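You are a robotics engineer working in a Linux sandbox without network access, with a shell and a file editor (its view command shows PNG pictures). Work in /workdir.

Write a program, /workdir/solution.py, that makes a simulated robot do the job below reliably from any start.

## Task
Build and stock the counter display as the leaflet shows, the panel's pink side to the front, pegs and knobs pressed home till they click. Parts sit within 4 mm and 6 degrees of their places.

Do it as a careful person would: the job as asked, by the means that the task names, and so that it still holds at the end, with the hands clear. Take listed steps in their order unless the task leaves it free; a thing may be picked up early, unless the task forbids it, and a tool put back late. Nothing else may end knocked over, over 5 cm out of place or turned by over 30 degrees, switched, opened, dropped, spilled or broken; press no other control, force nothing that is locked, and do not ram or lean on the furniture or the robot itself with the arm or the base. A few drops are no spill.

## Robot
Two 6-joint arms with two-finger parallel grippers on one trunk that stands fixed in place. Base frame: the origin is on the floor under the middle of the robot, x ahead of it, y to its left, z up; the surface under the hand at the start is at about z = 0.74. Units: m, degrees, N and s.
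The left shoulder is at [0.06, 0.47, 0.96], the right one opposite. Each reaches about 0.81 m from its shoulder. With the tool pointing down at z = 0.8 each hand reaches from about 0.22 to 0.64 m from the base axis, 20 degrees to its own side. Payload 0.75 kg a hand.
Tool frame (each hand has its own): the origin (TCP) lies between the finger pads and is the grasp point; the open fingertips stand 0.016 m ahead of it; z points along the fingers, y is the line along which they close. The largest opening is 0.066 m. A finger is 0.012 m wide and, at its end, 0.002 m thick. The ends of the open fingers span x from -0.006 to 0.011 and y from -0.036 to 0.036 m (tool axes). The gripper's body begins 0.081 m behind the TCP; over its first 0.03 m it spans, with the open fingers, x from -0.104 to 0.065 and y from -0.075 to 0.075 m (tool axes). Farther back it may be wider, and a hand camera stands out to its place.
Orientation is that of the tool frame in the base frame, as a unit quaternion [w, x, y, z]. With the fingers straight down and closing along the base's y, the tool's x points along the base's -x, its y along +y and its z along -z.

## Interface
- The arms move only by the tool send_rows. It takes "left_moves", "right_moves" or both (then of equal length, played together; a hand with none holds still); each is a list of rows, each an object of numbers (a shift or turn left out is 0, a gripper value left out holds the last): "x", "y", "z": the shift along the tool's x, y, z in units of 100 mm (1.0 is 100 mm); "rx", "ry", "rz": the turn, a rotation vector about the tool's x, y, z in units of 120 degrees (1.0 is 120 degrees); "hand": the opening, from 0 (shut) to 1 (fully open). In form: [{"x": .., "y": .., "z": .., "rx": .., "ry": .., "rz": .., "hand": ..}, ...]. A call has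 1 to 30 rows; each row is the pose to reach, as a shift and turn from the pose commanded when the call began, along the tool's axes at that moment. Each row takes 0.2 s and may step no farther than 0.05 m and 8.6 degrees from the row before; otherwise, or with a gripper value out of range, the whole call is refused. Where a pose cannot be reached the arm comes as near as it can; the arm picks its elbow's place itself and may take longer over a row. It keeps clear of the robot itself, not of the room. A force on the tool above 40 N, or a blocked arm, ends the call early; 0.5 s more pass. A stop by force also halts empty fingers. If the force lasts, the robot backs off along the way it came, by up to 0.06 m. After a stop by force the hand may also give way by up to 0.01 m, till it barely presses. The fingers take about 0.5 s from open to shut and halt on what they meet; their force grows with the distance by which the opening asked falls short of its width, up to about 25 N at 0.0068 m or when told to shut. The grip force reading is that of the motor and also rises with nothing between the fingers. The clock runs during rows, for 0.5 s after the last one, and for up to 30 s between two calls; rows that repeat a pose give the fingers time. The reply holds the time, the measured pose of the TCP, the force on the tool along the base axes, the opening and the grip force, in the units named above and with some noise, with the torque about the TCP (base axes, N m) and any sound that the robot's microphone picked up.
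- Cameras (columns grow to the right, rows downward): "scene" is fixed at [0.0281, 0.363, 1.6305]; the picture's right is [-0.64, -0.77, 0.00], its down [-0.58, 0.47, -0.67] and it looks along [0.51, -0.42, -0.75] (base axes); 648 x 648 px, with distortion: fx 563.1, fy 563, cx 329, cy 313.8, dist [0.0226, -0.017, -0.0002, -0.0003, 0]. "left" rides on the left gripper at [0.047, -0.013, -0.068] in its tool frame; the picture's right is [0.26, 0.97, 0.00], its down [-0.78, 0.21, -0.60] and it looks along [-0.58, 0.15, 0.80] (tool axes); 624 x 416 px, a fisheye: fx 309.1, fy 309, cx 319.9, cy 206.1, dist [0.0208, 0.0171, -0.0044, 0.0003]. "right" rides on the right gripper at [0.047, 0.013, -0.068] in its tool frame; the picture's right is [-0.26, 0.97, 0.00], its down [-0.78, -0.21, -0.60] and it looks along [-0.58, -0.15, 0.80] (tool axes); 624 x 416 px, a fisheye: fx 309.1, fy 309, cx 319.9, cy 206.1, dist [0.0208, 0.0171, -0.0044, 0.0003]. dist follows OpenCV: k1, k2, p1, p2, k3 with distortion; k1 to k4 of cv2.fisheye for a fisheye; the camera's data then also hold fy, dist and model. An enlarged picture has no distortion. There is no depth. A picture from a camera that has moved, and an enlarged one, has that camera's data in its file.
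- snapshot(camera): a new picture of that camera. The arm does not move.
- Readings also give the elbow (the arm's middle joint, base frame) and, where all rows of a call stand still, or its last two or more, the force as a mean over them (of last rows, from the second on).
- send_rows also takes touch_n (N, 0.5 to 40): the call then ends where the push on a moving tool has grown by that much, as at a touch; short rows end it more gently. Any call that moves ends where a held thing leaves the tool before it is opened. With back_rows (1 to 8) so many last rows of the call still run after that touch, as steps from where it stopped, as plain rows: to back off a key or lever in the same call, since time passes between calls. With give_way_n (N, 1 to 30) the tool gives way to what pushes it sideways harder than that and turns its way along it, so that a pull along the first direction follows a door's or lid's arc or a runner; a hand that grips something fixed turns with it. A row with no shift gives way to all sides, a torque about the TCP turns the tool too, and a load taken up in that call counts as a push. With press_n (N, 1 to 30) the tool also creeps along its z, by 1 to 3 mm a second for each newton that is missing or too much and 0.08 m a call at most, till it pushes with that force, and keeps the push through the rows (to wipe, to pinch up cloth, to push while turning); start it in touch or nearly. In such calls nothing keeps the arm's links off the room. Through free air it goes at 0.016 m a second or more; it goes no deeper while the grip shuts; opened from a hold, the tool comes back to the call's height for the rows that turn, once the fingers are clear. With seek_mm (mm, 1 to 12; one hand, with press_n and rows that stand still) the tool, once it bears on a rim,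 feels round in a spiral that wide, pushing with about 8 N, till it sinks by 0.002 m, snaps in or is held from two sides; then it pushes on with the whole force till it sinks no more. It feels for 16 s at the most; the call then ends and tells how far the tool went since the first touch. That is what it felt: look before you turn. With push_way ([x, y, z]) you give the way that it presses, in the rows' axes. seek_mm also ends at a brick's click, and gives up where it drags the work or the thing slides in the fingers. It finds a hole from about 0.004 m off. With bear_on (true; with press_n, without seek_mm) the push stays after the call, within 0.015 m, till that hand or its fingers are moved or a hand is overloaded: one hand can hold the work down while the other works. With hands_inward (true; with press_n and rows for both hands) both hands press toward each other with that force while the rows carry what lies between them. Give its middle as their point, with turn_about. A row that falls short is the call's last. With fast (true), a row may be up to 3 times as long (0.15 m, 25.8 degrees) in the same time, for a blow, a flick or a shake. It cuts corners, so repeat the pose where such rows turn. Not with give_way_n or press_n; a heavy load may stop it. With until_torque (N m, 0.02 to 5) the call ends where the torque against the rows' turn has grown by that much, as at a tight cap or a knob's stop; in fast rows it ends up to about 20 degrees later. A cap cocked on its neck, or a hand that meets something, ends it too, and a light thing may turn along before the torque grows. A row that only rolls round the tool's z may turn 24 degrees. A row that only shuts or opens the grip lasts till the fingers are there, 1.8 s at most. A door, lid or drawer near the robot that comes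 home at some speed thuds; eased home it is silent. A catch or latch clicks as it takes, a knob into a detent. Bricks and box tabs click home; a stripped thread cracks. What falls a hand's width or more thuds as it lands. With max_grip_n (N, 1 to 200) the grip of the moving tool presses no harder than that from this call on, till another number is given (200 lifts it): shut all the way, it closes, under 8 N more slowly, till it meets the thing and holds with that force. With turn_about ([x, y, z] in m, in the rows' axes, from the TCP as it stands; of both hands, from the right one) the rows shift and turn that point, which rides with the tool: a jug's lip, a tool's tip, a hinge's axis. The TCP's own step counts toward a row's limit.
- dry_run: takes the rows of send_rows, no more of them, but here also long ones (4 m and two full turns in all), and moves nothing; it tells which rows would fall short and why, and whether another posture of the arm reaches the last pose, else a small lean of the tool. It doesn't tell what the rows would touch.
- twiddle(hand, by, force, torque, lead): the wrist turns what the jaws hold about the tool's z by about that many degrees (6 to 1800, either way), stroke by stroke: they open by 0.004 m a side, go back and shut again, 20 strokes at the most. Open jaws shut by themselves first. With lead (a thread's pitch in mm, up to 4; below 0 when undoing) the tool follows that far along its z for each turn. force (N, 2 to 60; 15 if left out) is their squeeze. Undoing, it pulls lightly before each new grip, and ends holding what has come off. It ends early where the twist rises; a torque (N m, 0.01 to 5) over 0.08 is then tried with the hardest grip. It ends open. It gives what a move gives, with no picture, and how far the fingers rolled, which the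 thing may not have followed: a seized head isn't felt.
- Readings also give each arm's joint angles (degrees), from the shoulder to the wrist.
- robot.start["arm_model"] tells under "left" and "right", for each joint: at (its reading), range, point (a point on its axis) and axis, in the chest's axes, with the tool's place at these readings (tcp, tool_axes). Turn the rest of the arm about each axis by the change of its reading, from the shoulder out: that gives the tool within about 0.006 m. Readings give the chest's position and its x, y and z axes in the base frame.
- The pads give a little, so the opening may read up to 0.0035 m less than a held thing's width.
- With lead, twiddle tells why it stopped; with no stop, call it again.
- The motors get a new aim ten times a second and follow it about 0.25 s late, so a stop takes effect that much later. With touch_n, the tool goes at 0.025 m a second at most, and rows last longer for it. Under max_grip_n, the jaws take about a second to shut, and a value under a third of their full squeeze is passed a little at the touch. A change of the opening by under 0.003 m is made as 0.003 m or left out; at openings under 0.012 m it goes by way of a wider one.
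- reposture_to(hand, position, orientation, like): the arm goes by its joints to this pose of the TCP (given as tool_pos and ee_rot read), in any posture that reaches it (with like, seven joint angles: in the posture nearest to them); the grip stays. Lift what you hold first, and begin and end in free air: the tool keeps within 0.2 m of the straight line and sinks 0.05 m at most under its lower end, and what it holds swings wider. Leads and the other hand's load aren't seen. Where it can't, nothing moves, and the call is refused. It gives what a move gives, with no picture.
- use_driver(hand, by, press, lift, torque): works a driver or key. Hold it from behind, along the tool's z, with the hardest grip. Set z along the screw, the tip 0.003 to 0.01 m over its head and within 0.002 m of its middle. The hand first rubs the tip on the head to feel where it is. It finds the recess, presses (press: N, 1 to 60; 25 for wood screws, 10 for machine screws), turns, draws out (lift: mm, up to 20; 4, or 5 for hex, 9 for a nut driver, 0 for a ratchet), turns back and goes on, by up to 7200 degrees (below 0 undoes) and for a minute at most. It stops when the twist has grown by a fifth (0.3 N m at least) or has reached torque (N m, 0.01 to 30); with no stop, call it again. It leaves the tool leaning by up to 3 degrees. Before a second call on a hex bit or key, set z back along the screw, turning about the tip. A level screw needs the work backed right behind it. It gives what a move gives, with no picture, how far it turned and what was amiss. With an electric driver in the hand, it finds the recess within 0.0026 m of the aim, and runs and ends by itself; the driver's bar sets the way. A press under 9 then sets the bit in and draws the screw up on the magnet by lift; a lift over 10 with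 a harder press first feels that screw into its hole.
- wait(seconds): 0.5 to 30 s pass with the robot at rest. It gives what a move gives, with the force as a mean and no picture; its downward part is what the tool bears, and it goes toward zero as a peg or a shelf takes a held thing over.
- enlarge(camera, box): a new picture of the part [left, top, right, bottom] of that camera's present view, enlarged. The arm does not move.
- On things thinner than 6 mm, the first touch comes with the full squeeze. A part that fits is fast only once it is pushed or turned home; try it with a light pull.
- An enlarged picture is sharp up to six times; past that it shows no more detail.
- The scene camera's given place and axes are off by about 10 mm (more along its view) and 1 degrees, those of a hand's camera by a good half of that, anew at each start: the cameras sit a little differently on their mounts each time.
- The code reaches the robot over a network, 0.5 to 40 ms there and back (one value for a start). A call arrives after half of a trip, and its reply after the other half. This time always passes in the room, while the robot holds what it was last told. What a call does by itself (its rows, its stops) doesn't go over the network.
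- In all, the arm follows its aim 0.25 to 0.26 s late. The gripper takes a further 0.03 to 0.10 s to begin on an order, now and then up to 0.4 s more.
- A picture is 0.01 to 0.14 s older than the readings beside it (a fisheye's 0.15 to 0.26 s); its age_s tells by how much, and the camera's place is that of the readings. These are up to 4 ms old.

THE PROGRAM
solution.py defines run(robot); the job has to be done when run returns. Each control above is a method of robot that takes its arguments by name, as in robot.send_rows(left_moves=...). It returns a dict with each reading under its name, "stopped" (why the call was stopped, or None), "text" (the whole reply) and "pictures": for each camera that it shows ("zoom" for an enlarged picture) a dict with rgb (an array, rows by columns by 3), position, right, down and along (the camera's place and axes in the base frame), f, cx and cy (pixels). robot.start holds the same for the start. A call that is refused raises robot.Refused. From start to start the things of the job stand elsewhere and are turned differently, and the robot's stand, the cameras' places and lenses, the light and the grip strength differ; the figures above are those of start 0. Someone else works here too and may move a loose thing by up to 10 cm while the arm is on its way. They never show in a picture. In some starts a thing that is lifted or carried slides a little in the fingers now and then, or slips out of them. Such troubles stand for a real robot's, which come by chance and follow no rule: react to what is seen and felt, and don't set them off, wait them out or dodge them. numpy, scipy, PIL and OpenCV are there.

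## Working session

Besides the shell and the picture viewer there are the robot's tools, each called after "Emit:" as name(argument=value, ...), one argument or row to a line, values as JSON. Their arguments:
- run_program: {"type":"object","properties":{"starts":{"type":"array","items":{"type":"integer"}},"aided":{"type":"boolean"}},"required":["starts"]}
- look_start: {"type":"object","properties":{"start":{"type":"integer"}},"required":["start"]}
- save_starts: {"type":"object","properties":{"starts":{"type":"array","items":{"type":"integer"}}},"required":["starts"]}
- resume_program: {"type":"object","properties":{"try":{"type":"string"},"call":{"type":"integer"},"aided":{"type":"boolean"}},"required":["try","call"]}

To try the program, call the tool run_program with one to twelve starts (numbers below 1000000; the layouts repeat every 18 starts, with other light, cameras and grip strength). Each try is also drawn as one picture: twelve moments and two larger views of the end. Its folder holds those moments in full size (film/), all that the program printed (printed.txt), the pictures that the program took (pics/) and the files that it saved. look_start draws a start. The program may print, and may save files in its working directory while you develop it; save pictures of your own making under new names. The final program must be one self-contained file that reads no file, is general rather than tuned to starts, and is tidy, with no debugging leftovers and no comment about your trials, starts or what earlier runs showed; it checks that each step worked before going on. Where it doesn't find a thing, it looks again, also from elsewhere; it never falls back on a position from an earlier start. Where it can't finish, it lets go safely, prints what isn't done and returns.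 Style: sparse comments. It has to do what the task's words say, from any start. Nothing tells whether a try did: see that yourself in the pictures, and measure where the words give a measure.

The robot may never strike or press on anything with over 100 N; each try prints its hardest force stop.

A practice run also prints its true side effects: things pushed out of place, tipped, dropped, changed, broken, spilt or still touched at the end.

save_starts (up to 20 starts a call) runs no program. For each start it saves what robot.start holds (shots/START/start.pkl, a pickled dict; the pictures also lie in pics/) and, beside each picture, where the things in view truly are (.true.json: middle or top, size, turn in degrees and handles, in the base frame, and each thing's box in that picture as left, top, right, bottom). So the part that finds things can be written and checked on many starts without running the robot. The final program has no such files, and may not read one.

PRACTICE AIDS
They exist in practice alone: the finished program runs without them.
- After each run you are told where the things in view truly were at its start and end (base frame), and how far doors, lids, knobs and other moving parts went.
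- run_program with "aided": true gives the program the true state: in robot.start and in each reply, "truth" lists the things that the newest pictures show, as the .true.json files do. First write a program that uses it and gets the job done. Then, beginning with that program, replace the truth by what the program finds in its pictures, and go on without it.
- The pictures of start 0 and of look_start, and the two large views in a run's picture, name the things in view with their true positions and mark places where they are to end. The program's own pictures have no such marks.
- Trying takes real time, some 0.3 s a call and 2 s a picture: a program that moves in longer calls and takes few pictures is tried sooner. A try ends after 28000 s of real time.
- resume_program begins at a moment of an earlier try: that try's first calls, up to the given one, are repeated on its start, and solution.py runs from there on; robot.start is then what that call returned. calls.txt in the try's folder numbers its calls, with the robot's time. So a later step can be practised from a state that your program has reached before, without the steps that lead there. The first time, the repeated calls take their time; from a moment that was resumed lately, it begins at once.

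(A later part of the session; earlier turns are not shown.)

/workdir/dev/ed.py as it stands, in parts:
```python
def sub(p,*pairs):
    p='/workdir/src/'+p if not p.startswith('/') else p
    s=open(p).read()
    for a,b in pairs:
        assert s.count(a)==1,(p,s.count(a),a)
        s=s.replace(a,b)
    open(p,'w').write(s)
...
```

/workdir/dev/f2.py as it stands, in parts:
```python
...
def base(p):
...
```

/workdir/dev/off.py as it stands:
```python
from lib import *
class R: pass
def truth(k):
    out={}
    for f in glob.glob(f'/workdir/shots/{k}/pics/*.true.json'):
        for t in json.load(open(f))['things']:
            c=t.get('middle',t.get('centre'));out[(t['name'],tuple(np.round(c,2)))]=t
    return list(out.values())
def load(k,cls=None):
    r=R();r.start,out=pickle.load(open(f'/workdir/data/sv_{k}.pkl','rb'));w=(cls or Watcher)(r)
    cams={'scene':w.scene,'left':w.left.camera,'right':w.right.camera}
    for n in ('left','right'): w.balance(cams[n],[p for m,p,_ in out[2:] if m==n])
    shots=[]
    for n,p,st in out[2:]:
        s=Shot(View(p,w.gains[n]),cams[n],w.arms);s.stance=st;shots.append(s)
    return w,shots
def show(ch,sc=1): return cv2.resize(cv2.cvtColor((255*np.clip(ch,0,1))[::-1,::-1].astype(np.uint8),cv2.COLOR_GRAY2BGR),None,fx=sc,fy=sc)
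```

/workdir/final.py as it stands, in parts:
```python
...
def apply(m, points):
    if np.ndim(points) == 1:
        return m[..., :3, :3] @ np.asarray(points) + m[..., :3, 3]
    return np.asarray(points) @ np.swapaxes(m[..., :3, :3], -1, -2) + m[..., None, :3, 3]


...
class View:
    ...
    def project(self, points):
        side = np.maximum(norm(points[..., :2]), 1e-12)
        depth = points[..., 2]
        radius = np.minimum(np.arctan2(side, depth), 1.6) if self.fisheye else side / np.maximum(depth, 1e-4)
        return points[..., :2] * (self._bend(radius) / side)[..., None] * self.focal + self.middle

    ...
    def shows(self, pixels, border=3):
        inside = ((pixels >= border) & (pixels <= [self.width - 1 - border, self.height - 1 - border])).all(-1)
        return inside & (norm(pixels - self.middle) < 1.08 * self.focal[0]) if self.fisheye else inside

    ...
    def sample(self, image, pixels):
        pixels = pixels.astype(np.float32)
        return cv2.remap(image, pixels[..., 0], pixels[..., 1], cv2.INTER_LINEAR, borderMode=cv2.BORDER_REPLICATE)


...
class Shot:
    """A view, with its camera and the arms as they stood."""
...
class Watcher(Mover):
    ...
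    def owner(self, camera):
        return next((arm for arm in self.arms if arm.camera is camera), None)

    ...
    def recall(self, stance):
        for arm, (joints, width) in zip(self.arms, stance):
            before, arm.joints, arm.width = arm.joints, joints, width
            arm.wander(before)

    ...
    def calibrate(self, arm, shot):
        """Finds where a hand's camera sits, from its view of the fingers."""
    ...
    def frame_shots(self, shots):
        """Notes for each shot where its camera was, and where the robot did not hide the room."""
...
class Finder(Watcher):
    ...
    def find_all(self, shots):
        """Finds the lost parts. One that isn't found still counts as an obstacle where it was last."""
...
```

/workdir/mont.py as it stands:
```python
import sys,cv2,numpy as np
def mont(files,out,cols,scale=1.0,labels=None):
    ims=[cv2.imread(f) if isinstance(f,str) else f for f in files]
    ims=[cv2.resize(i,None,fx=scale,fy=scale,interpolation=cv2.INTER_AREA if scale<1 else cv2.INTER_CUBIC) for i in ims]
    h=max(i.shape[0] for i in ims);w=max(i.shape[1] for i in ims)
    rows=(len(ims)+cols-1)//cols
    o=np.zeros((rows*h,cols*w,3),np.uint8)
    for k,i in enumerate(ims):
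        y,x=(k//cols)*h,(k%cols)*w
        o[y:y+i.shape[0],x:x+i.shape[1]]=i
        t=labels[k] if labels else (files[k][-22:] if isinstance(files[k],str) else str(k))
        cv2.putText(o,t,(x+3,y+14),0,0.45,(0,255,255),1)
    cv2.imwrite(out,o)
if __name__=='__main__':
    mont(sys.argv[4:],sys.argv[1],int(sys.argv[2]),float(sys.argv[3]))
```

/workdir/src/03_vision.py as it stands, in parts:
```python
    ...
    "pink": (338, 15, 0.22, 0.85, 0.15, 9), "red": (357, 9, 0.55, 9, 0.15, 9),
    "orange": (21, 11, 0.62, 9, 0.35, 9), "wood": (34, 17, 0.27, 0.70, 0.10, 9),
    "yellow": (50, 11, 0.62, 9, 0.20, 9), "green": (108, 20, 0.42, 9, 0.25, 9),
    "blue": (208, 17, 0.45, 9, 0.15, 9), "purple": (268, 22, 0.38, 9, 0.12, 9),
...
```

```bash
cd /workdir; for k in 36 37 40 45 47 49 50; do cp runs/068_start$k/sv.pkl data/sv_$k.pkl; done
cat > dev/u4.py <<'E'
from off import *
import lib
lib.print=lambda *a:None
k=int(sys.argv[1])
w,shots=load(k,Builder)
now=Shot(None,None,w.arms).stance
for s in shots:
    w.recall(s.stance);w.calibrate(w.owner(s.camera),s)
w.recall(now)
w.find_all(shots)
w.frame_shots(shots)
T=truth(k%18)
off=w.base.position-np.array([t.get('middle') for t in T if 'base' in t['name']][0]);off[2]=0
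tiles=[]
for tub in w.tubs:
    c=tub.shape.colour
    p=tub.position if tub.known else np.array([t['middle'] for t in T if c in t['name'] and 'tub' in t['name']][0])+off+[0,0,0.021]
    out=[];row=[]
    for s in shots:
        px=s.view.project(apply(inv(s.place),p[None]))
        if s.view.shows(px,20)[0] and s.view.sample(s.clear,px[None])[0,0]>0.9:
            h=s.view.sample(s.view.hsv,px[None])[0,0];out.append('%s%d/%.2f/%.2f'%(s.camera.name[0],h[0],h[1],h[2]))
            x,y=px[0].astype(int);row.append(cv2.resize((s.view.rgb[y-20:y+20,x-20:x+20,::-1].clip(0,1)*255).astype(np.uint8),(100,100)))
    print(k,c,tub.known,' '.join(out))
    tiles.append(np.hstack((row+[np.zeros((100,100,3),np.uint8)]*10)[:10]))
cv2.imwrite(f'/workdir/v/tub{k}.png',np.vstack(tiles))
print(k,'gains',{n:np.round(g,2).tolist() for n,g in w.gains.items()})
E
export OMP_NUM_THREADS=1; echo 43 36 37 40 45 47 49 50 18 20 21 23 | xargs -n1 -P2 ./py u4.py | grep -v black | sort -n
```

```text
Traceback (most recent call last):
  File "/workdir/dev/u4.py", line 13, in <module>
    off=w.base.position-np.array([t.get('middle') for t in T if 'base' in t['name']][0]);off[2]=0
        ~~~~~~~~~~~~~~~^~~~~~~~~~~~~~~~~~~~~~~~~~~~~~~~~~~~~~~~~~~~~~~~~~~~~~~~~~~~~~~~~
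TypeError: unsupported operand type(s) for -: 'float' and 'NoneType'
Traceback (most recent call last):
  File "/workdir/dev/u4.py", line 13, in <module>
    off=w.base.position-np.array([t.get('middle') for t in T if 'base' in t['name']][0]);off[2]=0
        ~~~~~~~~~~~~~~~^~~~~~~~~~~~~~~~~~~~~~~~~~~~~~~~~~~~~~~~~~~~~~~~~~~~~~~~~~~~~~~~~
TypeError: unsupported operand type(s) for -: 'float' and 'NoneType'
Traceback (most recent call last):
  File "/workdir/dev/u4.py", line 13, in <module>
    off=w.base.position-np.array([t.get('middle') for t in T if 'base' in t['name']][0]);off[2]=0
        ~~~~~~~~~~~~~~~^~~~~~~~~~~~~~~~~~~~~~~~~~~~~~~~~~~~~~~~~~~~~~~~~~~~~~~~~~~~~~~~~
TypeError: unsupported operand type(s) for -: 'float' and 'NoneType'
Traceback (most recent call last):
  File "/workdir/dev/u4.py", line 13, in <module>
    off=w.base.position-np.array([t.get('middle') for t in T if 'base' in t['name']][0]);off[2]=0
        ~~~~~~~~~~~~~~~^~~~~~~~~~~~~~~~~~~~~~~~~~~~~~~~~~~~~~~~~~~~~~~~~~~~~~~~~~~~~~~~~
TypeError: unsupported operand type(s) for -: 'float' and 'NoneType'
Traceback (most recent call last):
  File "/workdir/dev/u4.py", line 13, in <module>
    off=w.base.position-np.array([t.get('middle') for t in T if 'base' in t['name']][0]);off[2]=0
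        ~~~~~~~~~~~~~~~^~~~~~~~~~~~~~~~~~~~~~~~~~~~~~~~~~~~~~~~~~~~~~~~~~~~~~~~~~~~~~~~~
TypeError: unsupported operand type(s) for -: 'float' and 'NoneType'
Traceback (most recent call last):
  File "/workdir/dev/u4.py", line 13, in <module>
    off=w.base.position-np.array([t.get('middle') for t in T if 'base' in t['name']][0]);off[2]=0
        ~~~~~~~~~~~~~~~^~~~~~~~~~~~~~~~~~~~~~~~~~~~~~~~~~~~~~~~~~~~~~~~~~~~~~~~~~~~~~~~~
TypeError: unsupported operand type(s) for -: 'float' and 'NoneType'
Traceback (most recent call last):
  File "/workdir/dev/u4.py", line 13, in <module>
    off=w.base.position-np.array([t.get('middle') for t in T if 'base' in t['name']][0]);off[2]=0
        ~~~~~~~~~~~~~~~^~~~~~~~~~~~~~~~~~~~~~~~~~~~~~~~~~~~~~~~~~~~~~~~~~~~~~~~~~~~~~~~~
TypeError: unsupported operand type(s) for -: 'float' and 'NoneType'
Traceback (most recent call last):
  File "/workdir/dev/u4.py", line 13, in <module>
    off=w.base.position-np.array([t.get('middle') for t in T if 'base' in t['name']][0]);off[2]=0
        ~~~~~~~~~~~~~~~^~~~~~~~~~~~~~~~~~~~~~~~~~~~~~~~~~~~~~~~~~~~~~~~~~~~~~~~~~~~~~~~~
TypeError: unsupported operand type(s) for -: 'float' and 'NoneType'
Traceback (most recent call last):
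  File "/workdir/dev/u4.py", line 13, in <module>
    off=w.base.position-np.array([t.get('middle') for t in T if 'base' in t['name']][0]);off[2]=0
        ~~~~~~~~~~~~~~~^~~~~~~~~~~~~~~~~~~~~~~~~~~~~~~~~~~~~~~~~~~~~~~~~~~~~~~~~~~~~~~~~
TypeError: unsupported operand type(s) for -: 'float' and 'NoneType'
Traceback (most recent call last):
  File "/workdir/dev/u4.py", line 13, in <module>
    off=w.base.position-np.array([t.get('middle') for t in T if 'base' in t['name']][0]);off[2]=0
        ~~~~~~~~~~~~~~~^~~~~~~~~~~~~~~~~~~~~~~~~~~~~~~~~~~~~~~~~~~~~~~~~~~~~~~~~~~~~~~~~
TypeError: unsupported operand type(s) for -: 'float' and 'NoneType'
Traceback (most recent call last):
  File "/workdir/dev/u4.py", line 13, in <module>
    off=w.base.position-np.array([t.get('middle') for t in T if 'base' in t['name']][0]);off[2]=0
        ~~~~~~~~~~~~~~~^~~~~~~~~~~~~~~~~~~~~~~~~~~~~~~~~~~~~~~~~~~~~~~~~~~~~~~~~~~~~~~~~
TypeError: unsupported operand type(s) for -: 'float' and 'NoneType'
Traceback (most recent call last):
  File "/workdir/dev/u4.py", line 13, in <module>
    off=w.base.position-np.array([t.get('middle') for t in T if 'base' in t['name']][0]);off[2]=0
        ~~~~~~~~~~~~~~~^~~~~~~~~~~~~~~~~~~~~~~~~~~~~~~~~~~~~~~~~~~~~~~~~~~~~~~~~~~~~~~~~
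TypeError: unsupported operand type(s) for -: 'float' and 'NoneType'
```

```bash
cd /workdir; sed -i "s/t.get('middle') for/t.get('middle',t.get('centre')) for/; s/t\['middle'\]/t.get('middle',t.get('centre'))/" dev/u4.py
export OMP_NUM_THREADS=1; echo 43 36 37 40 45 47 49 50 18 20 21 23 | xargs -n1 -P2 ./py u4.py 2>&1| grep -v black | sort -n
```

```text
18 gains {'scene': 1.0, 'right': [0.87, 0.91, 0.88], 'left': [0.67, 0.8, 0.83]}
18 green True l101/0.45/0.67 l101/0.54/0.67 l103/0.58/0.67 r110/0.51/0.86 r109/0.22/0.87 r126/0.06/0.87 r108/0.56/0.78
18 orange True l41/0.44/0.67 l32/0.50/0.67 r27/0.66/0.82 r27/0.68/0.81 r25/0.75/0.84 r26/0.72/0.82
20 gains {'scene': 1.0, 'right': [0.93, 1.02, 1.03], 'left': [1.06, 1.1, 1.09]}
20 green True l108/0.68/0.86 l109/0.54/0.91 l109/0.49/0.87 l109/0.29/1.00 l109/0.49/0.93 r111/0.27/0.93 r108/0.67/0.89 r108/0.67/0.85 r109/0.56/0.82 r109/0.58/0.86
20 orange True l24/0.79/0.94 l25/0.80/1.01 r26/0.78/0.93 r24/0.88/0.84 r24/0.87/0.91
21 gains {'scene': 1.0, 'right': [0.75, 0.83, 0.85], 'left': [0.81, 0.85, 0.84]}
21 green True l107/0.65/0.75 l107/0.66/0.78 r108/0.68/0.75 r109/0.68/0.58 r109/0.71/0.53 r108/0.73/0.45
21 orange True l40/0.42/0.35 l34/0.39/0.71 l33/0.42/0.78 l33/0.42/0.81 l26/0.60/0.68 r31/0.53/0.75 r32/0.61/0.75 r29/0.63/0.75 r34/0.58/0.75
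23 gains {'scene': 1.0, 'right': [0.85, 0.93, 0.97], 'left': [0.94, 0.99, 1.01]}
23 green True l108/0.67/0.81 l108/0.68/0.76 l109/0.69/0.61 r114/0.34/0.85 r115/0.38/0.84
23 orange True l29/0.68/0.94 l26/0.71/0.94 r32/0.61/0.85 r28/0.70/0.85 r29/0.70/0.85
36 gains {'scene': 1.0, 'right': [1.02, 1.08, 1.04], 'left': [1.01, 1.06, 1.05]}
36 green True l108/0.65/0.93 l108/0.68/0.81 l108/0.68/0.86 r108/0.70/0.78 r105/0.22/1.02 r102/0.17/1.02 r109/0.65/0.80
36 orange True l24/0.82/0.97 l25/0.81/1.01 r25/0.86/1.02 r23/0.87/1.01 r24/0.86/1.02
37 gains {'scene': 1.0, 'right': [0.97, 1.06, 1.05], 'left': [1.08, 1.15, 1.14]}
37 green True l108/0.69/0.78 l109/0.66/0.84 l108/0.64/0.88 l108/0.61/0.95 l109/0.67/0.81 r109/0.67/0.78 r109/0.67/0.85 r109/0.65/0.80 r108/0.68/0.78
37 orange True l23/0.80/0.98 l24/0.83/1.04 r23/0.75/0.93 r24/0.79/0.97 r24/0.88/0.89
40 gains {'scene': 1.0, 'right': [1.22, 1.26, 1.19], 'left': [1.06, 1.13, 1.13]}
40 green True l108/0.67/0.84 l110/0.54/0.91 l109/0.60/0.89 l110/0.48/0.89 l111/0.38/0.97 r108/0.58/0.86 r108/0.70/0.82 r108/0.70/0.81 r109/0.68/0.85
40 orange True l25/0.86/1.06 l23/0.74/1.06 l23/0.64/1.06 l23/0.81/1.05 l23/0.87/1.04 r21/0.70/1.06 r21/0.71/1.03
43 gains {'scene': 1.0, 'right': [0.85, 0.95, 0.93], 'left': [0.82, 0.9, 0.91]}
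43 green True l68/0.54/0.25 l107/0.54/0.82 l107/0.59/0.82 l105/0.51/0.82 l107/0.49/0.82 r107/0.65/0.83 r106/0.71/0.78 r106/0.70/0.83 r106/0.69/0.84
43 orange False l31/0.50/0.75 l31/0.49/0.77 l34/0.40/0.82 r57/0.14/0.78 r36/0.33/0.75 r36/0.27/0.80 r41/0.23/0.80 r29/0.48/0.74
45 gains {'scene': 1.0, 'right': [1.05, 1.1, 1.09], 'left': [0.98, 1.04, 1.04]}
45 green True l108/0.61/0.82 l108/0.66/0.84 r109/0.68/0.86 r108/0.69/0.74 r108/0.69/0.79 r108/0.68/0.77
45 orange True l25/0.67/0.93 l27/0.73/0.98 l25/0.76/0.92 r25/0.68/1.05 r22/0.57/1.02 r24/0.81/1.04
47 gains {'scene': 1.0, 'right': [1.16, 1.19, 1.12], 'left': [0.82, 0.93, 0.94]}
47 green True l42/0.47/0.52 l108/0.63/0.79 l108/0.66/0.78 l107/0.65/0.82 r108/0.61/0.90 r107/0.72/0.74 r108/0.72/0.74 r108/0.72/0.70
47 orange True l30/0.68/0.82 l31/0.70/0.82 l30/0.72/0.82 r22/0.65/1.12 r21/0.67/0.98 r23/0.83/0.92
49 gains {'scene': 1.0, 'right': [0.74, 0.83, 0.82], 'left': [0.92, 0.99, 0.97]}
49 green True l108/0.69/0.85 r107/0.63/0.74 r108/0.69/0.62 r108/0.69/0.70
49 orange True l27/0.68/0.90 r31/0.62/0.74 r28/0.80/0.73 r28/0.78/0.73
50 gains {'scene': 1.0, 'right': [1.03, 1.1, 1.1], 'left': [1.07, 1.12, 1.14]}
50 green True l108/0.67/0.79 l108/0.70/0.74 l108/0.70/0.81 r109/0.63/0.78 r108/0.70/0.80
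50 orange True l24/0.64/0.90 l24/0.75/1.06 l24/0.75/0.96 r24/0.76/1.03 r25/0.77/1.01
```

```bash
cd /workdir; python3 mont.py v/a.png 1 1 v/tub43.png v/tub21.png v/tub18.png v/tub40.png
```

```text
(no output)
```

View /workdir/v/a.png

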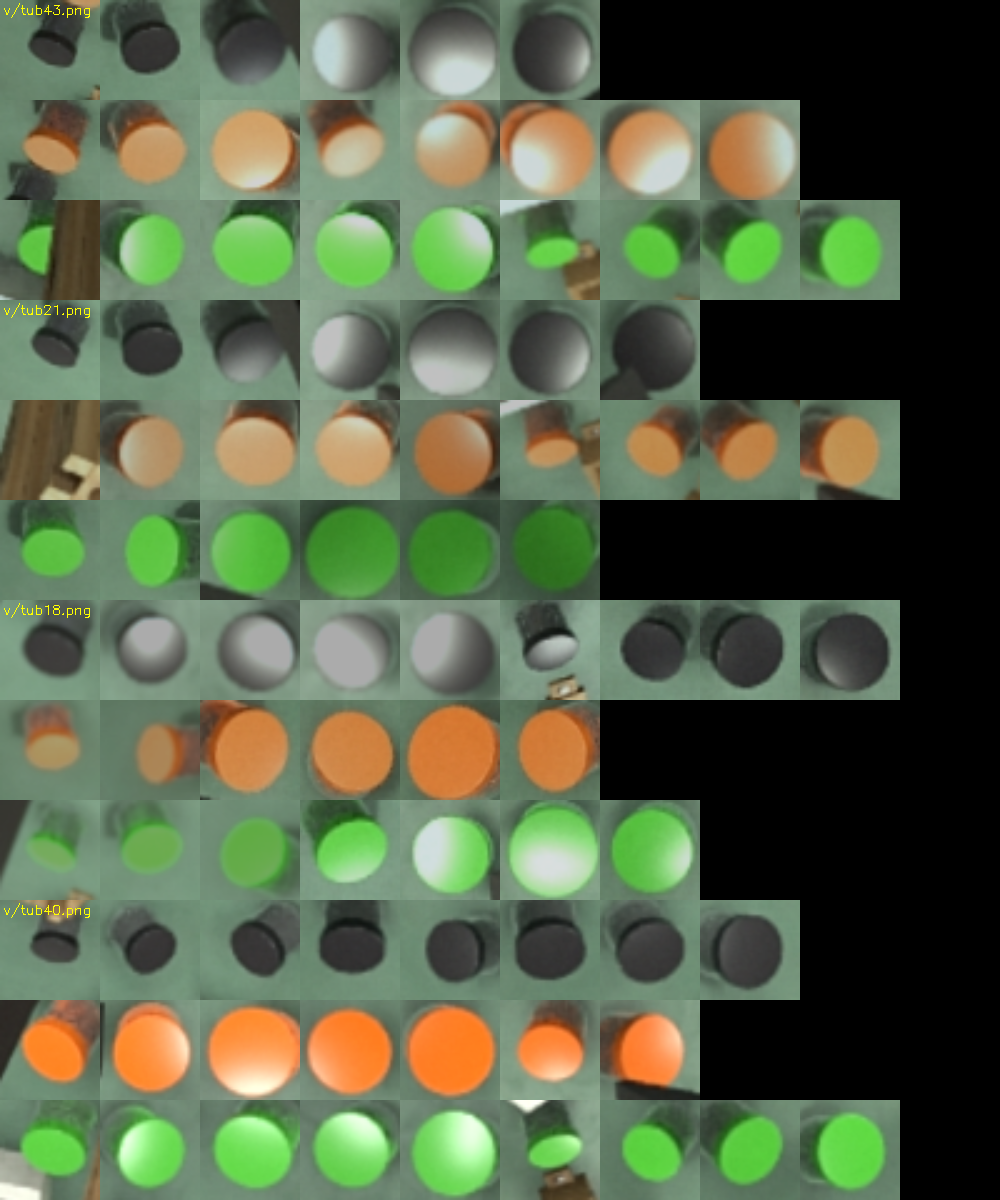

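```bash
cd /workdir; cat > /tmp/e.py <<'E'
from ed import *
sub('03_vision.py',('"orange": (21, 11, 0.62, 9, 0.35, 9)','"orange": (27, 17, 0.33, 9, 0.35, 9)'),('"green": (108, 20, 0.42, 9, 0.25, 9)','"green": (106, 19, 0.36, 9, 0.25, 9)'))
E
cat dev/ed.py; ./py /tmp/e.py; export OMP_NUM_THREADS=1; echo 43 21 18 36 | xargs -n1 -P2 ./py u1.py
```

```text
def sub(p,*pairs):
    p='/workdir/src/'+p if not p.startswith('/') else p
    s=open(p).read()
    for a,b in pairs:
        assert s.count(a)==1,(p,s.count(a),a)
        s=s.replace(a,b)
    open(p,'w').write(s)
def swap(p,start,end,new):
    p='/workdir/src/'+p;s=open(p).read()
    a=s.index(start);b=s.index(end,a+1) if end else len(s)
    open(p,'w').write(s[:a]+new+s[b:])
43 [] ['shee', 'post', 'card', 'peg ', 'leaf', 'knob'] [-0.095 -0.028  0.   ] 87
21 [] ['shee', 'post', 'card', 'peg ', 'leaf', 'knob'] [-0.096 -0.025  0.   ] 87
36 [] ['shee', 'post', 'card', 'peg ', 'leaf', 'knob'] [-0.096 -0.024 -0.   ] 87
18 [] ['shee', 'post', 'card', 'peg ', 'leaf', 'knob'] [-0.094 -0.025  0.   ] 87
```

```bash
cd /workdir; cat src/09_handling.py src/11_mating.py
```

```text
# ---------------------------------------------------------------- handling

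TIP = np.array([0.0037, 0, 0.016])  # the middle between the fingertips, in the tool frame
STAND_OFF = 0.045


def pinches(points, closings, ways):
    """Tool poses with the fingertips at the points, closing along the given lines and pointing the given ways."""
    poses = frame(points, ways, closings)
    return np.concatenate([poses, poses @ turn(np.pi * Z)]) @ pose(-TIP)


def leaning(azimuths, tilts):
    return heading(azimuths) * np.sin(tilts)[:, None] - Z * np.cos(tilts)[:, None]


def backed(poses, distance):
    return poses @ pose(-distance * Z)


class Handler(Finder):
    """Takes parts up and sets them down."""

    def comfort(self, arm, stations):
        """Rates sets of tool poses by the arm's postures; -inf where it can't go through them."""
        q, slack = arm.solve(stations)
        smooth = abs(np.diff(q, axis=1)).max((1, 2), initial=0) < 1.2
        lowest = (stations[..., 2, :3] @ arm.palm[:, :3].T - arm.palm[:, 3]).min(-1) + stations[..., 2, 3]
        stretched = np.maximum(75 * DEG - q[..., 2].min(1), 0)
        score = 2 * np.minimum(slack.min(1), 0.3) - 2 * stretched ** 2 - 10 * np.maximum(stretched - 42 * DEG, 0)
        return np.where((slack.min(1) > 0.02) & smooth & (lowest.min(1) > TABLE), score, -np.inf)

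    def fitness(self, arm, stations, width, skip, bonus, most=150, alone=True):
        """Rates sets of tool poses by their comfort and room; -inf where any pose of a set is no good."""
        score = bonus + self.comfort(arm, stations)
        rated = np.full(len(score), -np.inf)
        order = np.argsort(-score)[:np.isfinite(score).sum()]
        for some in np.array_split(order, np.arange(most, len(order), most))[:8]:
            if len(some):
                q = arm.solve(stations[some])[0].reshape(-1, 6)
                room = self.clearance(arm, q, width, None, skip, alone).reshape(len(some), -1).min(1)
                rated[some] = np.where(room > 0.0015, score[some] - 0.004 / np.clip(room, 1e-4, 0.02), -np.inf)
            if np.isfinite(rated).sum() > most / 3:
                break
        return rated

    def pick_stations(self, body, grasps, lift):
        tools = body.pose @ grasps
        return np.stack([backed(tools, STAND_OFF), backed(tools, STAND_OFF / 2), tools, shifted(tools, lift)], -3)

    def place_stations(self, tools, hover):
        return np.stack([shifted(tools, hover), tools, backed(tools, STAND_OFF / 2), backed(tools, STAND_OFF)], -3)

    def choose(self, body, grasps, bonus, opening, lift, targets=None, hover=None, held=None, least=-np.inf):
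        """The arm and grasp (with its number) that suit both where a part is and one of the poses it may be given."""
        best, held = (least, None, None, None), grasps if held is None else held
        picks = self.pick_stations(body, grasps, lift)
        for arm in (arm for arm in self.arms if not arm.load):
            score, hand = bonus, arm.hand_beads(opening)[::3]
            for poses, beads, room in ((held, arm.palm, 0.005), (backed(grasps, STAND_OFF), hand, 0.012)):
                gaps = body.shape.distance(apply(poses, beads[:, :3])) - beads[:, 3]
                score = np.where(gaps.min(1) > room, score, -np.inf)
            if targets is not None:
                fair = np.flatnonzero(np.isfinite(score + self.comfort(arm, picks)))
                stations = self.place_stations(targets[:, None] @ held[fair], hover)
                swing = abs(arm.solve(stations[:, :, 0])[0] - arm.solve(picks[fair, -1])[0])[..., 3:].sum(-1)
                rated = self.fitness(arm, stations.reshape(-1, *stations.shape[2:]), opening, [body],
                                     (score[fair] - 0.06 * swing).ravel(), 400)
                score[fair] = rated.reshape(swing.shape).max(0)
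            score = self.fitness(arm, picks, opening, [body], score)
            best = max(best, (score.max(), arm, grasps[score.argmax()], score.argmax()), key=lambda choice: choice[0])
        if best[1] is None:
            raise NoHold(f"no way to hold the {body.name}")
        print("GRASP", body.name, best[1].side, fmt(apply(best[2], TIP) / MM), "z", fmt(best[2][:3, 2], 2), "x", fmt(best[2][:3, 0], 2), round(best[0], 2))
        return best[1:]

    def make_way(self, arm, goal):
        """Parks the other arm if it stands near where this one is going."""
        other = self.other(arm)
        mine = arm.beads(np.linspace(arm.joints, arm.solve(goal)[0], 4)[1:])[0].reshape(-1, 3)
        if cdist(mine, other.beads(other.joints)[0]).min() < 0.14:
            self.park(other)

    def sight(self, camera, body, point=(0, 0, 0), radius=None):
        """Looks at a point of a body. Returns the share of the body's edges that the picture bears out."""
        found = self.study(self.shoot(camera, None if radius is None else apply(body.pose, point), radius), body, 0.42)
        return found[0] if found else 0.0

    def approach(self, arm, body, grasp, opening, doubt, radius=None, tolerance=1 * MM):
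        """Brings the open fingers round a part, having looked at it from close by."""
        arm.opening, shares = opening, []

        def look():
            shares.append(self.sight(arm.camera, body, apply(grasp, TIP), radius))
            if shares[-1] < 0.15 or len(shares) > 1 and max(shares) < 0.48:
                raise Lost(body)

        edge_on = body in self.cards and body.pose[2, 2] > 0.9
        self.make_way(arm, body.pose @ grasp)
        self.travel(arm, body.pose @ shifted(backed(grasp, STAND_OFF), -0.04 * Y * edge_on), hand=opening)
        body.loosen(doubt)
        look()
        if edge_on:
            self.line(arm, backed(body.pose @ grasp, STAND_OFF))
        self.line(arm, backed(body.pose @ grasp, 0.022))
        self.settle(arm, backed(body.pose @ grasp, 0.022), TIP, 1.5 * tolerance, 1.5 * DEG, 3, arm.tool.pose[:3, 2])
        look()
        self.line(arm, body.pose @ grasp, 0.008)
        self.settle(arm, body.pose @ grasp, TIP, tolerance, 1.0 * DEG, 5)
        print("  > at", body.name, twist(offset(body.pose @ grasp @ pose(TIP), arm.tool.pose @ pose(TIP))), fmt(arm.joints / DEG, 0))

    def clasp(self, arm, body, grasp, thickness, more=0.003, play=2.0, gropes=()):
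        """Shuts the fingers on a part, which then rides with the tool. Where they catch on something beside
        the part, they try again with each of the shifts in `gropes`."""
        for shift in (*gropes, None):
            self.send(arm, [arm.rest(arm.joints) + arm.give(arm.joints, -Z)], 0)
            if shift is None or arm.width < thickness + more:
                break
            print("  > grope", arm.width, shift)
            self.grip(arm, arm.opening)
            self.settle(arm, body.pose @ shifted(grasp, shift), TIP, 0.6 * MM, 1.0 * DEG, 5)
        if not thickness - 0.0042 < arm.width < thickness + more or arm.width < 0.0004:
            self.release(arm)
            raise Trouble(f"the fingers missed the {body.name}")
        body.attach(arm.tool)
        body.local = shifted(body.local, -apply(body.local @ grasp, TIP)[1] * Y)
        body.loosen(variances(np.array([0.5, 0.3, 0.5]) * play, play), arm.tool.pose @ pose(TIP))
        arm.load, arm.held_width = body, min(arm.width, thickness)

    def release(self, arm, doubt=variances(1.0, 1.0), opening=None):
        """Opens the fingers and draws them straight back."""
        body, arm.load = arm.load, None
        if body:
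            body.attach(None)
            body.loosen(doubt)
        self.grip(arm, opening or arm.opening)
        self.line(arm, backed(arm.tool.pose, STAND_OFF))

    def best_target(self, arm, targets, hover, bonus=0.0):
        """Of the poses that the load may be given, the one that suits the arm best."""
        stations = self.place_stations(targets @ inv(arm.load.local), hover)
        score = self.fitness(arm, stations, min(arm.opening, arm.width + 0.016), [arm.load], bonus)
        if np.isinf(score.max()):
            raise Trouble(f"no way to set the {arm.load.name} down")
        return targets[score.argmax()]

    def lift(self, arm, way):
        """Draws the load straight out of its place. Rocks it where it sticks, and leaves it if that is no help."""
        start, name, along = arm.tool.pose, arm.load.name, unit(way)
        rocks, stuck, gone = np.vstack([0 * Z, 0.0015 * ring_of(along, 4), 0.003 * ring_of(along, 4)]), 0, 0.0
        while stuck < len(rocks):
            if gone < (0.03 if stuck else 0.012):
                self.ease(arm, shifted(start, (gone + 0.007) * along + rocks[stuck]), 0.003, (4 if stuck else 1) * along, 0)
            else:
                self.line(arm, shifted(start, way), 0.008)
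            self.check_hold(arm)
            before, gone = gone, (arm.tool.pose - start)[:3, 3] @ along
            print("  > lift", stuck, fmt((arm.tool.pose - start)[:3, 3] / MM))
            if gone > norm(way) - 0.012:
                return
            stuck += gone < before + 0.0015
        self.relax(arm)
        self.release(arm)
        raise Trouble(f"the {name} did not come up")

    def set_down(self, arm, target):
        """Lowers the load to a pose on the table till it bears on it, and lets go."""
        goal = target @ inv(arm.load.local)
        self.make_way(arm, goal)
        self.travel(arm, shifted(goal, 0.04 * Z))
        self.line(arm, shifted(goal, 0.011 * Z))
        self.check_hold(arm)
        for _ in range(7):
            height = arm.tool.position[2]
            self.ease(arm, shifted(goal, (height - 0.003 - goal[2, 3]) * Z), force=-1.5 * Z, learn=0)
            if arm.tool.position[2] > height - 0.001 and height < goal[2, 3] + 0.009:
                break
        arm.load.shape = BALL if arm.load in self.knobs else arm.load.shape
        self.release(arm, variances(2, 1 if arm.load in self.tubs else 5))

# ---------------------------------------------------------------- putting one part into another

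class Fit:
    """How a part goes home, in mm: its pose there and the way in, both in the first host's frame; the travel
    from the first touch to home, and how much of it shows that the part has entered; the part's leading points."""

    def __init__(self, part, hosts, seat, way, depth, bite, *points, rolls=(0,), spare=0.0, sway=0.0,
                 capture=0.004):
        self.part, self.hosts, self.way = part, hosts, way
        self.seat = pose(seat[:3, 3] * MM, seat[:3, :3])
        self.depth, self.bite, self.points = depth * MM, bite * MM, np.array(points) * MM
        self.rolls = pose(rotation=spin(2, np.array(rolls) * DEG))  # the turns about its own axis that make no odds
        self.spare = spare  # how far short of home it may be let go, to slide the rest by itself
        self.sway = sway  # how far the first host may rock back when it is touched
        self.capture = capture  # how far aside the part may be and still go in

    def frame(self):
        return self.hosts[0].pose

    @property
    def forward(self):
        return self.frame()[:3, :3] @ self.way

    @property
    def home(self):
        return self.frame() @ self.seat

    def place(self, gap):
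        """The part's pose in the room, `gap` short of the first touch."""
        return shifted(self.home, -(self.depth + gap) * self.forward)

    def tool(self, gap):
        return self.place(gap) @ inv(self.part.local)

    def span(self, gap):
        """The poses at which the part may be let go, and the shift from there to `gap` short of the first touch."""
        return self.place(self.spare - self.depth) @ self.rolls, (self.spare - self.depth - gap) * self.forward

    def mouths(self):
        return apply(self.place(0), self.points)

    def gaps(self):
        return (self.mouths() - apply(self.part.pose, self.points)) @ self.forward

    def aside(self):
        return apply(self.part.pose, self.points) - self.mouths() + np.outer(self.gaps(), self.forward)

    def short(self):
        """How far the part still is from home."""
        return self.gaps().max() + self.depth

    def engaged(self):
        return self.gaps().min() < 0 and self.short() > -0.03 and norm(self.aside()).max() < 0.008


class Grooves(Fit):
    """A fit between two posts, in the axes of the base, from the middle between the posts' tops."""

    def frame(self):
        first, second, base = (host.pose for host in self.hosts)
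        along = second[:3, 3] - first[:3, 3]
        return frame((first + second)[:3, 3] / 2, base[:3, 2], np.cross(base[:3, 2], along))


class Hook(Fit):
    """A fit on a peg, from the peg's collar and in the panel's axes as the peg slants them."""

    def frame(self):
        panel, peg = (host.pose for host in self.hosts)
        return pose(peg[:3, 3], alignment(panel[:3, 1], peg[:3, 2]) @ panel[:3, :3])


class Fitter(Dragger):
    """Guides a held part home under the eyes of both hands."""

    def holder(self, part):
        return next((arm for arm in self.arms if arm.load is part), None)

    def fetch(self, fit, grasps, bonus, opening, thickness, lift, gap, doubt, radius=None, gropes=()):
        """Takes a part up in a way that suits its place, unless it is in a hand already."""
        part, arm = fit.part, self.holder(fit.part)
        if not arm:
            lift = (fit.gaps().min() - gap) * fit.forward if fit.engaged() else lift * Z
            arm, grasp, _ = self.choose_with_room(part, grasps, bonus, opening, lift, *fit.span(gap))
            self.approach(arm, part, grasp, opening, doubt, radius)
            self.clasp(arm, part, grasp, thickness, gropes=gropes)
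            self.lift(arm, lift)
        return arm

    def shake(self, arm, shift, twist):
        """Allows for the load having moved in the fingers."""
        self.check_hold(arm)
        arm.load.loosen(variances(np.array([1, 0.3, 1]) * shift, np.array([0.6, 1, 0.4]) * twist), arm.tool.pose @ pose(TIP))

    def spot(self, shot, body, doubts, about=None, least=0):
        """Fits a body to a shot, with more doubt each time that it isn't there. Returns how many of its edge
        points are seen, or None if the shot, with at least so many of them in view, belies it."""
        before = self.belief.save()
        for doubt in doubts:
            body.loosen(doubt, about)
            found = self.study(shot, body, 0.55)
            if found and found[0] >= 0.55:
                return found[1]
            self.belief.restore(before)
            if not found or found[1] < least * found[0]:
                return 0

    def find_in_hand(self, arm, shots):
        """Measures how the load sits in the fingers, in which it may have slid or swung."""
        part, tool, before = arm.load, arm.tool.pose, self.belief.save()
        down = -Z + tool[2, 1] * tool[:3, 1]
        best = (0.0, before)
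        for slid, shift, twist in [(0, 1.5, 2), (0, 4, 10)] + [(slid, 5, 6) for slid in np.arange(0.01, 0.06, 0.01)]:
            part.local = inv(tool) @ shifted(part.pose, slid * down)
            if part.shape.distance(apply(inv(part.local), TIP[None] - 0.008 * Z))[0] < 0.012:
                self.shake(arm, shift, twist)
                good, share = self.review(part, shots, 0.45)
                if share > 0.5 and good * share > 1.04 * best[0]:
                    best = (good * share, self.belief.save())
            self.belief.restore(before)
        self.belief.restore(best[1])
        return best[0] > 0

    def regard(self, arm, fit):
        """Finds the hosts and the load again in whole pictures. Returns whether the load was seen."""
        shot = self.shoot(self.other(arm).camera)
        if self.spot(shot, self.base, (level(3, 1), level(20, 6)), least=100) is None:
            raise Lost(self.base)
        for host in fit.hosts:
            host is self.base or self.study(shot, host)
        seen = self.find_in_hand(arm, [shot, self.shoot(arm.camera)])
        self.report(fit, "regarded")
        return seen

    def present(self, arm, fit, gap, rate, near=0.12, far=0.22, bonus=0.0):
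        """Holds the load before its place, and brings the other hand's camera to where it sees both."""
        other = self.other(arm)
        fit.seat[:3, :3] = (inv(fit.frame()) @ self.best_target(arm, *fit.span(gap), bonus))[:3, :3]
        self.make_way(arm, fit.tool(gap))
        self.travel(arm, fit.tool(gap))
        self.check_hold(arm)
        arm.way_out = fit.tool(gap)
        end = fit.tool(fit.spare - fit.depth)
        ahead = arm.solve(np.array([fit.tool(0), end, backed(end, STAND_OFF)]))[0]
        points = np.vstack([fit.mouths(), apply(fit.part.pose, fit.points)])
        for _ in range(2):
            self.travel(other, self.vantage(other, points, rate, near, far, ahead=ahead))
            if self.regard(arm, fit):
                return
            rate = functools.partial(lambda old, ways: old(ways) + RNG.normal(size=len(ways)), rate)
        raise Trouble(f"the {fit.part.name} is not to be seen in the hand")

    def compare(self, arm, fit, radius=0.03, both=False):
        """Measures the load against its hosts in enlarged pictures of its leading points."""
        cameras = [self.other(arm).camera] + [arm.camera] * both
        fit.hosts[0].loosen(variances(0, fit.sway * np.array([250, 25, 80])), self.base.pose @ pose(SOCKET_V * MM * Y))
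        for camera, point in itertools.product(cameras, fit.points):
            gap = np.clip(fit.gaps().mean(), 0, 0.04)
            shot = self.shoot(camera, apply(fit.place(gap / 2), point), radius + gap / 2)
            seen = [self.study(shot, body, 0.45) for body in (*fit.hosts, fit.part)]
            if camera is cameras[0] and any(found and found[0] < 0.3 for found in seen):
                if not self.regard(arm, fit):
                    raise Trouble(f"the {fit.part.name} is not to be seen in the hand")
                break
        self.report(fit, "seen")

    def report(self, fit, words):
        print("  >", words, fit.part.name, "aside", fmt(fit.aside() / MM), "gaps", fmt(fit.gaps() / MM), "sd", fmt(np.sqrt(np.diag(fit.part.doubt(fit.hosts[0], fit.points[0]))) / MM, 2), "tilt", fmt(offset(fit.place(0), fit.part.pose)[3:] / DEG))

    def enter(self, arm, fit, tolerance, both):
        """Leads the load into the mouth of its place, and tries again where it lands on the rim."""
        for attempt in range(10):
            if fit.gaps().min() < 0.008:
                self.line(arm, shifted(arm.tool.pose, (fit.gaps().min() - 0.012) * fit.forward), 0.008)
            elif fit.gaps().min() > 0.016:
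                self.line(arm, fit.tool(0.013), 0.008)
            self.ease(arm, fit.tool(0.006 + fit.sway * (attempt > 0)))
            self.shake(arm, 0.2, 0.3)
            self.compare(arm, fit, both=both)
            if norm(fit.aside()).max() > 0.008 or fit.gaps().min() < 0.001:
                continue
            for gap in (0.0035, 0.002, 0.003, 0.002):
                self.ease(arm, fit.tool(gap))
                self.report(fit, "eased")
                if norm(fit.aside()).max() < tolerance:
                    break
            self.ease(arm, fit.tool(-min(fit.bite + 0.003 + fit.sway, fit.depth)), 0.0015, learn=0)
            self.report(fit, "pecked")
            self.shake(arm, 0.7, 0.7)
            self.compare(arm, fit)
            if fit.gaps().max() < -fit.bite and norm(fit.aside()).max() < fit.capture:
                return
        raise Trouble(f"the {fit.part.name} does not go in")

    def drive(self, arm, fit, forces, close=1.0 * MM):
        """Slides an entered load home, and pushes harder each time that it stays short."""
        while fit.short() > fit.spare + 0.03:
            before = fit.short()
            self.line(arm, fit.tool(max(before - 0.045, fit.spare + 0.02) - fit.depth), 0.006)
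            self.shake(arm, 0.7, 0.7)
            self.compare(arm, fit, 0.06)
            if fit.short() > before - 0.005:
                break
        spares = np.arange(0, fit.spare + 1e-6, 0.002)
        joints = arm.solve(np.array([fit.tool(spare - fit.depth) for spare in spares]))[0]
        spare = spares[np.argmax(np.r_[self.clearance(arm, joints[:-1], 0.02, alone=True) > 0.005, True])] if fit.spare else 0
        for force in forces:
            self.ease(arm, fit.tool(spare - fit.depth - 0.001), 0.003, force * fit.forward, 0)
            self.report(fit, "pushed")
            self.shake(arm, 0.7, 0.7)
            self.compare(arm, fit, 0.05)
            if fit.short() < spare + close:
                return
        raise Trouble(f"the {fit.part.name} does not go home")

    def lean(self, arm, anchor, force):
        """Pushes with a force from where the joints were anchored."""
        return self.send(arm, [arm.rest(anchor) + arm.give(anchor, force)])

    def clicked(self):
        return any(sound in self.heard for sound in ("snap", "click"))

    def press(self, arm, fit, most, brace=None):
        """Pushes an entered load harder and harder till it clicks; another hand may hold against it."""
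        self.heard, start, gone, given = "", shifted(arm.tool.pose, -fit.aside().mean(0)), 0.0, 0.0
        anchor, push, hold = brace and brace.joints, 2.0, 2.0
        while push <= most and gone < fit.depth + 0.012 and abs(given) < 0.008:
            self.ease(arm, shifted(start, (gone + 0.0015) * fit.forward), 0.003, push * fit.forward, 0)
            gone = (arm.tool.pose - start)[:3, 3] @ fit.forward
            if brace:
                given = (brace.tool.pose - brace.tool_at(anchor))[:3, 3] @ fit.forward
            print("  > press", push, hold, fmt((arm.tool.pose - start)[:3, 3] / MM), brace and fmt((brace.tool.pose - brace.tool_at(anchor))[:3, 3] / MM), fmt(arm.force, 0), brace and fmt(brace.force, 0))
            if self.clicked():
                break
            push += 2.5 if given < 0.002 else 0.5
            if brace:
                hold += 2.5 if given > -0.002 else 0.5
                self.lean(brace, anchor, -hold * fit.forward)
        reached = arm.joints
        for share in np.linspace(1, 0, int(push / 5) + 2)[1:]:
            self.lean(arm, reached, share * push * fit.forward)
            if brace:
                self.lean(brace, anchor, -share * hold * fit.forward)
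        return self.clicked()

    def check_seat(self, fit, doubt, arms, leeway):
        """Looks whether a part is at its place, from more sides if need be, and notes it there."""
        part, released, astray = fit.part, fit.part.pose, 0
        along = pose(fit.home[:3, 3], alignment(Z, fit.forward))
        doubts = [variances(np.array([0.3, 0.3, 2]), 0.3), variances(np.array([1.5, 1.5, 3]), 2),
                  variances(np.array([1.5, 1.5, 5 + fit.spare / MM]), 3)]
        for arm in itertools.chain(arms, self.views_round(arms[0], fit.home[:3, 3], 0.7, 0.16, 0.3, [part])):
            part.put(fit.home, doubt, self.base if self.base in fit.hosts else fit.hosts[0])
            shot = self.shoot(arm.camera, part.position, max(0.045, 1.3 * part.shape.radius()))
            for host in fit.hosts:
                self.study(shot, host)
            seen = self.spot(shot, part, doubts, along) or 0
            print("  > left", part.name, round(seen), twist(offset(fit.home, part.pose)))
            if seen > 25 and abs(fit.short()) < leeway:
                part.put(part.pose if part in self.pegs else fit.home, doubt, part.parent)
                return
            astray += seen > 25
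            if astray == 2:
                part.attach(None)
                raise Trouble(f"the {part.name} is not home")
        part.put(released, doubt)
        raise Lost(part)

    def leave(self, arm, fit, doubt, opening=None, eyes=None, leeway=2.5 * MM):
        """Lets go of a part at its place, and checks that it stays there."""
        arm.way_out = None
        self.relax(arm)
        self.release(arm, opening=opening)
        self.check_seat(fit, doubt, eyes or [self.other(arm), arm], leeway)
```

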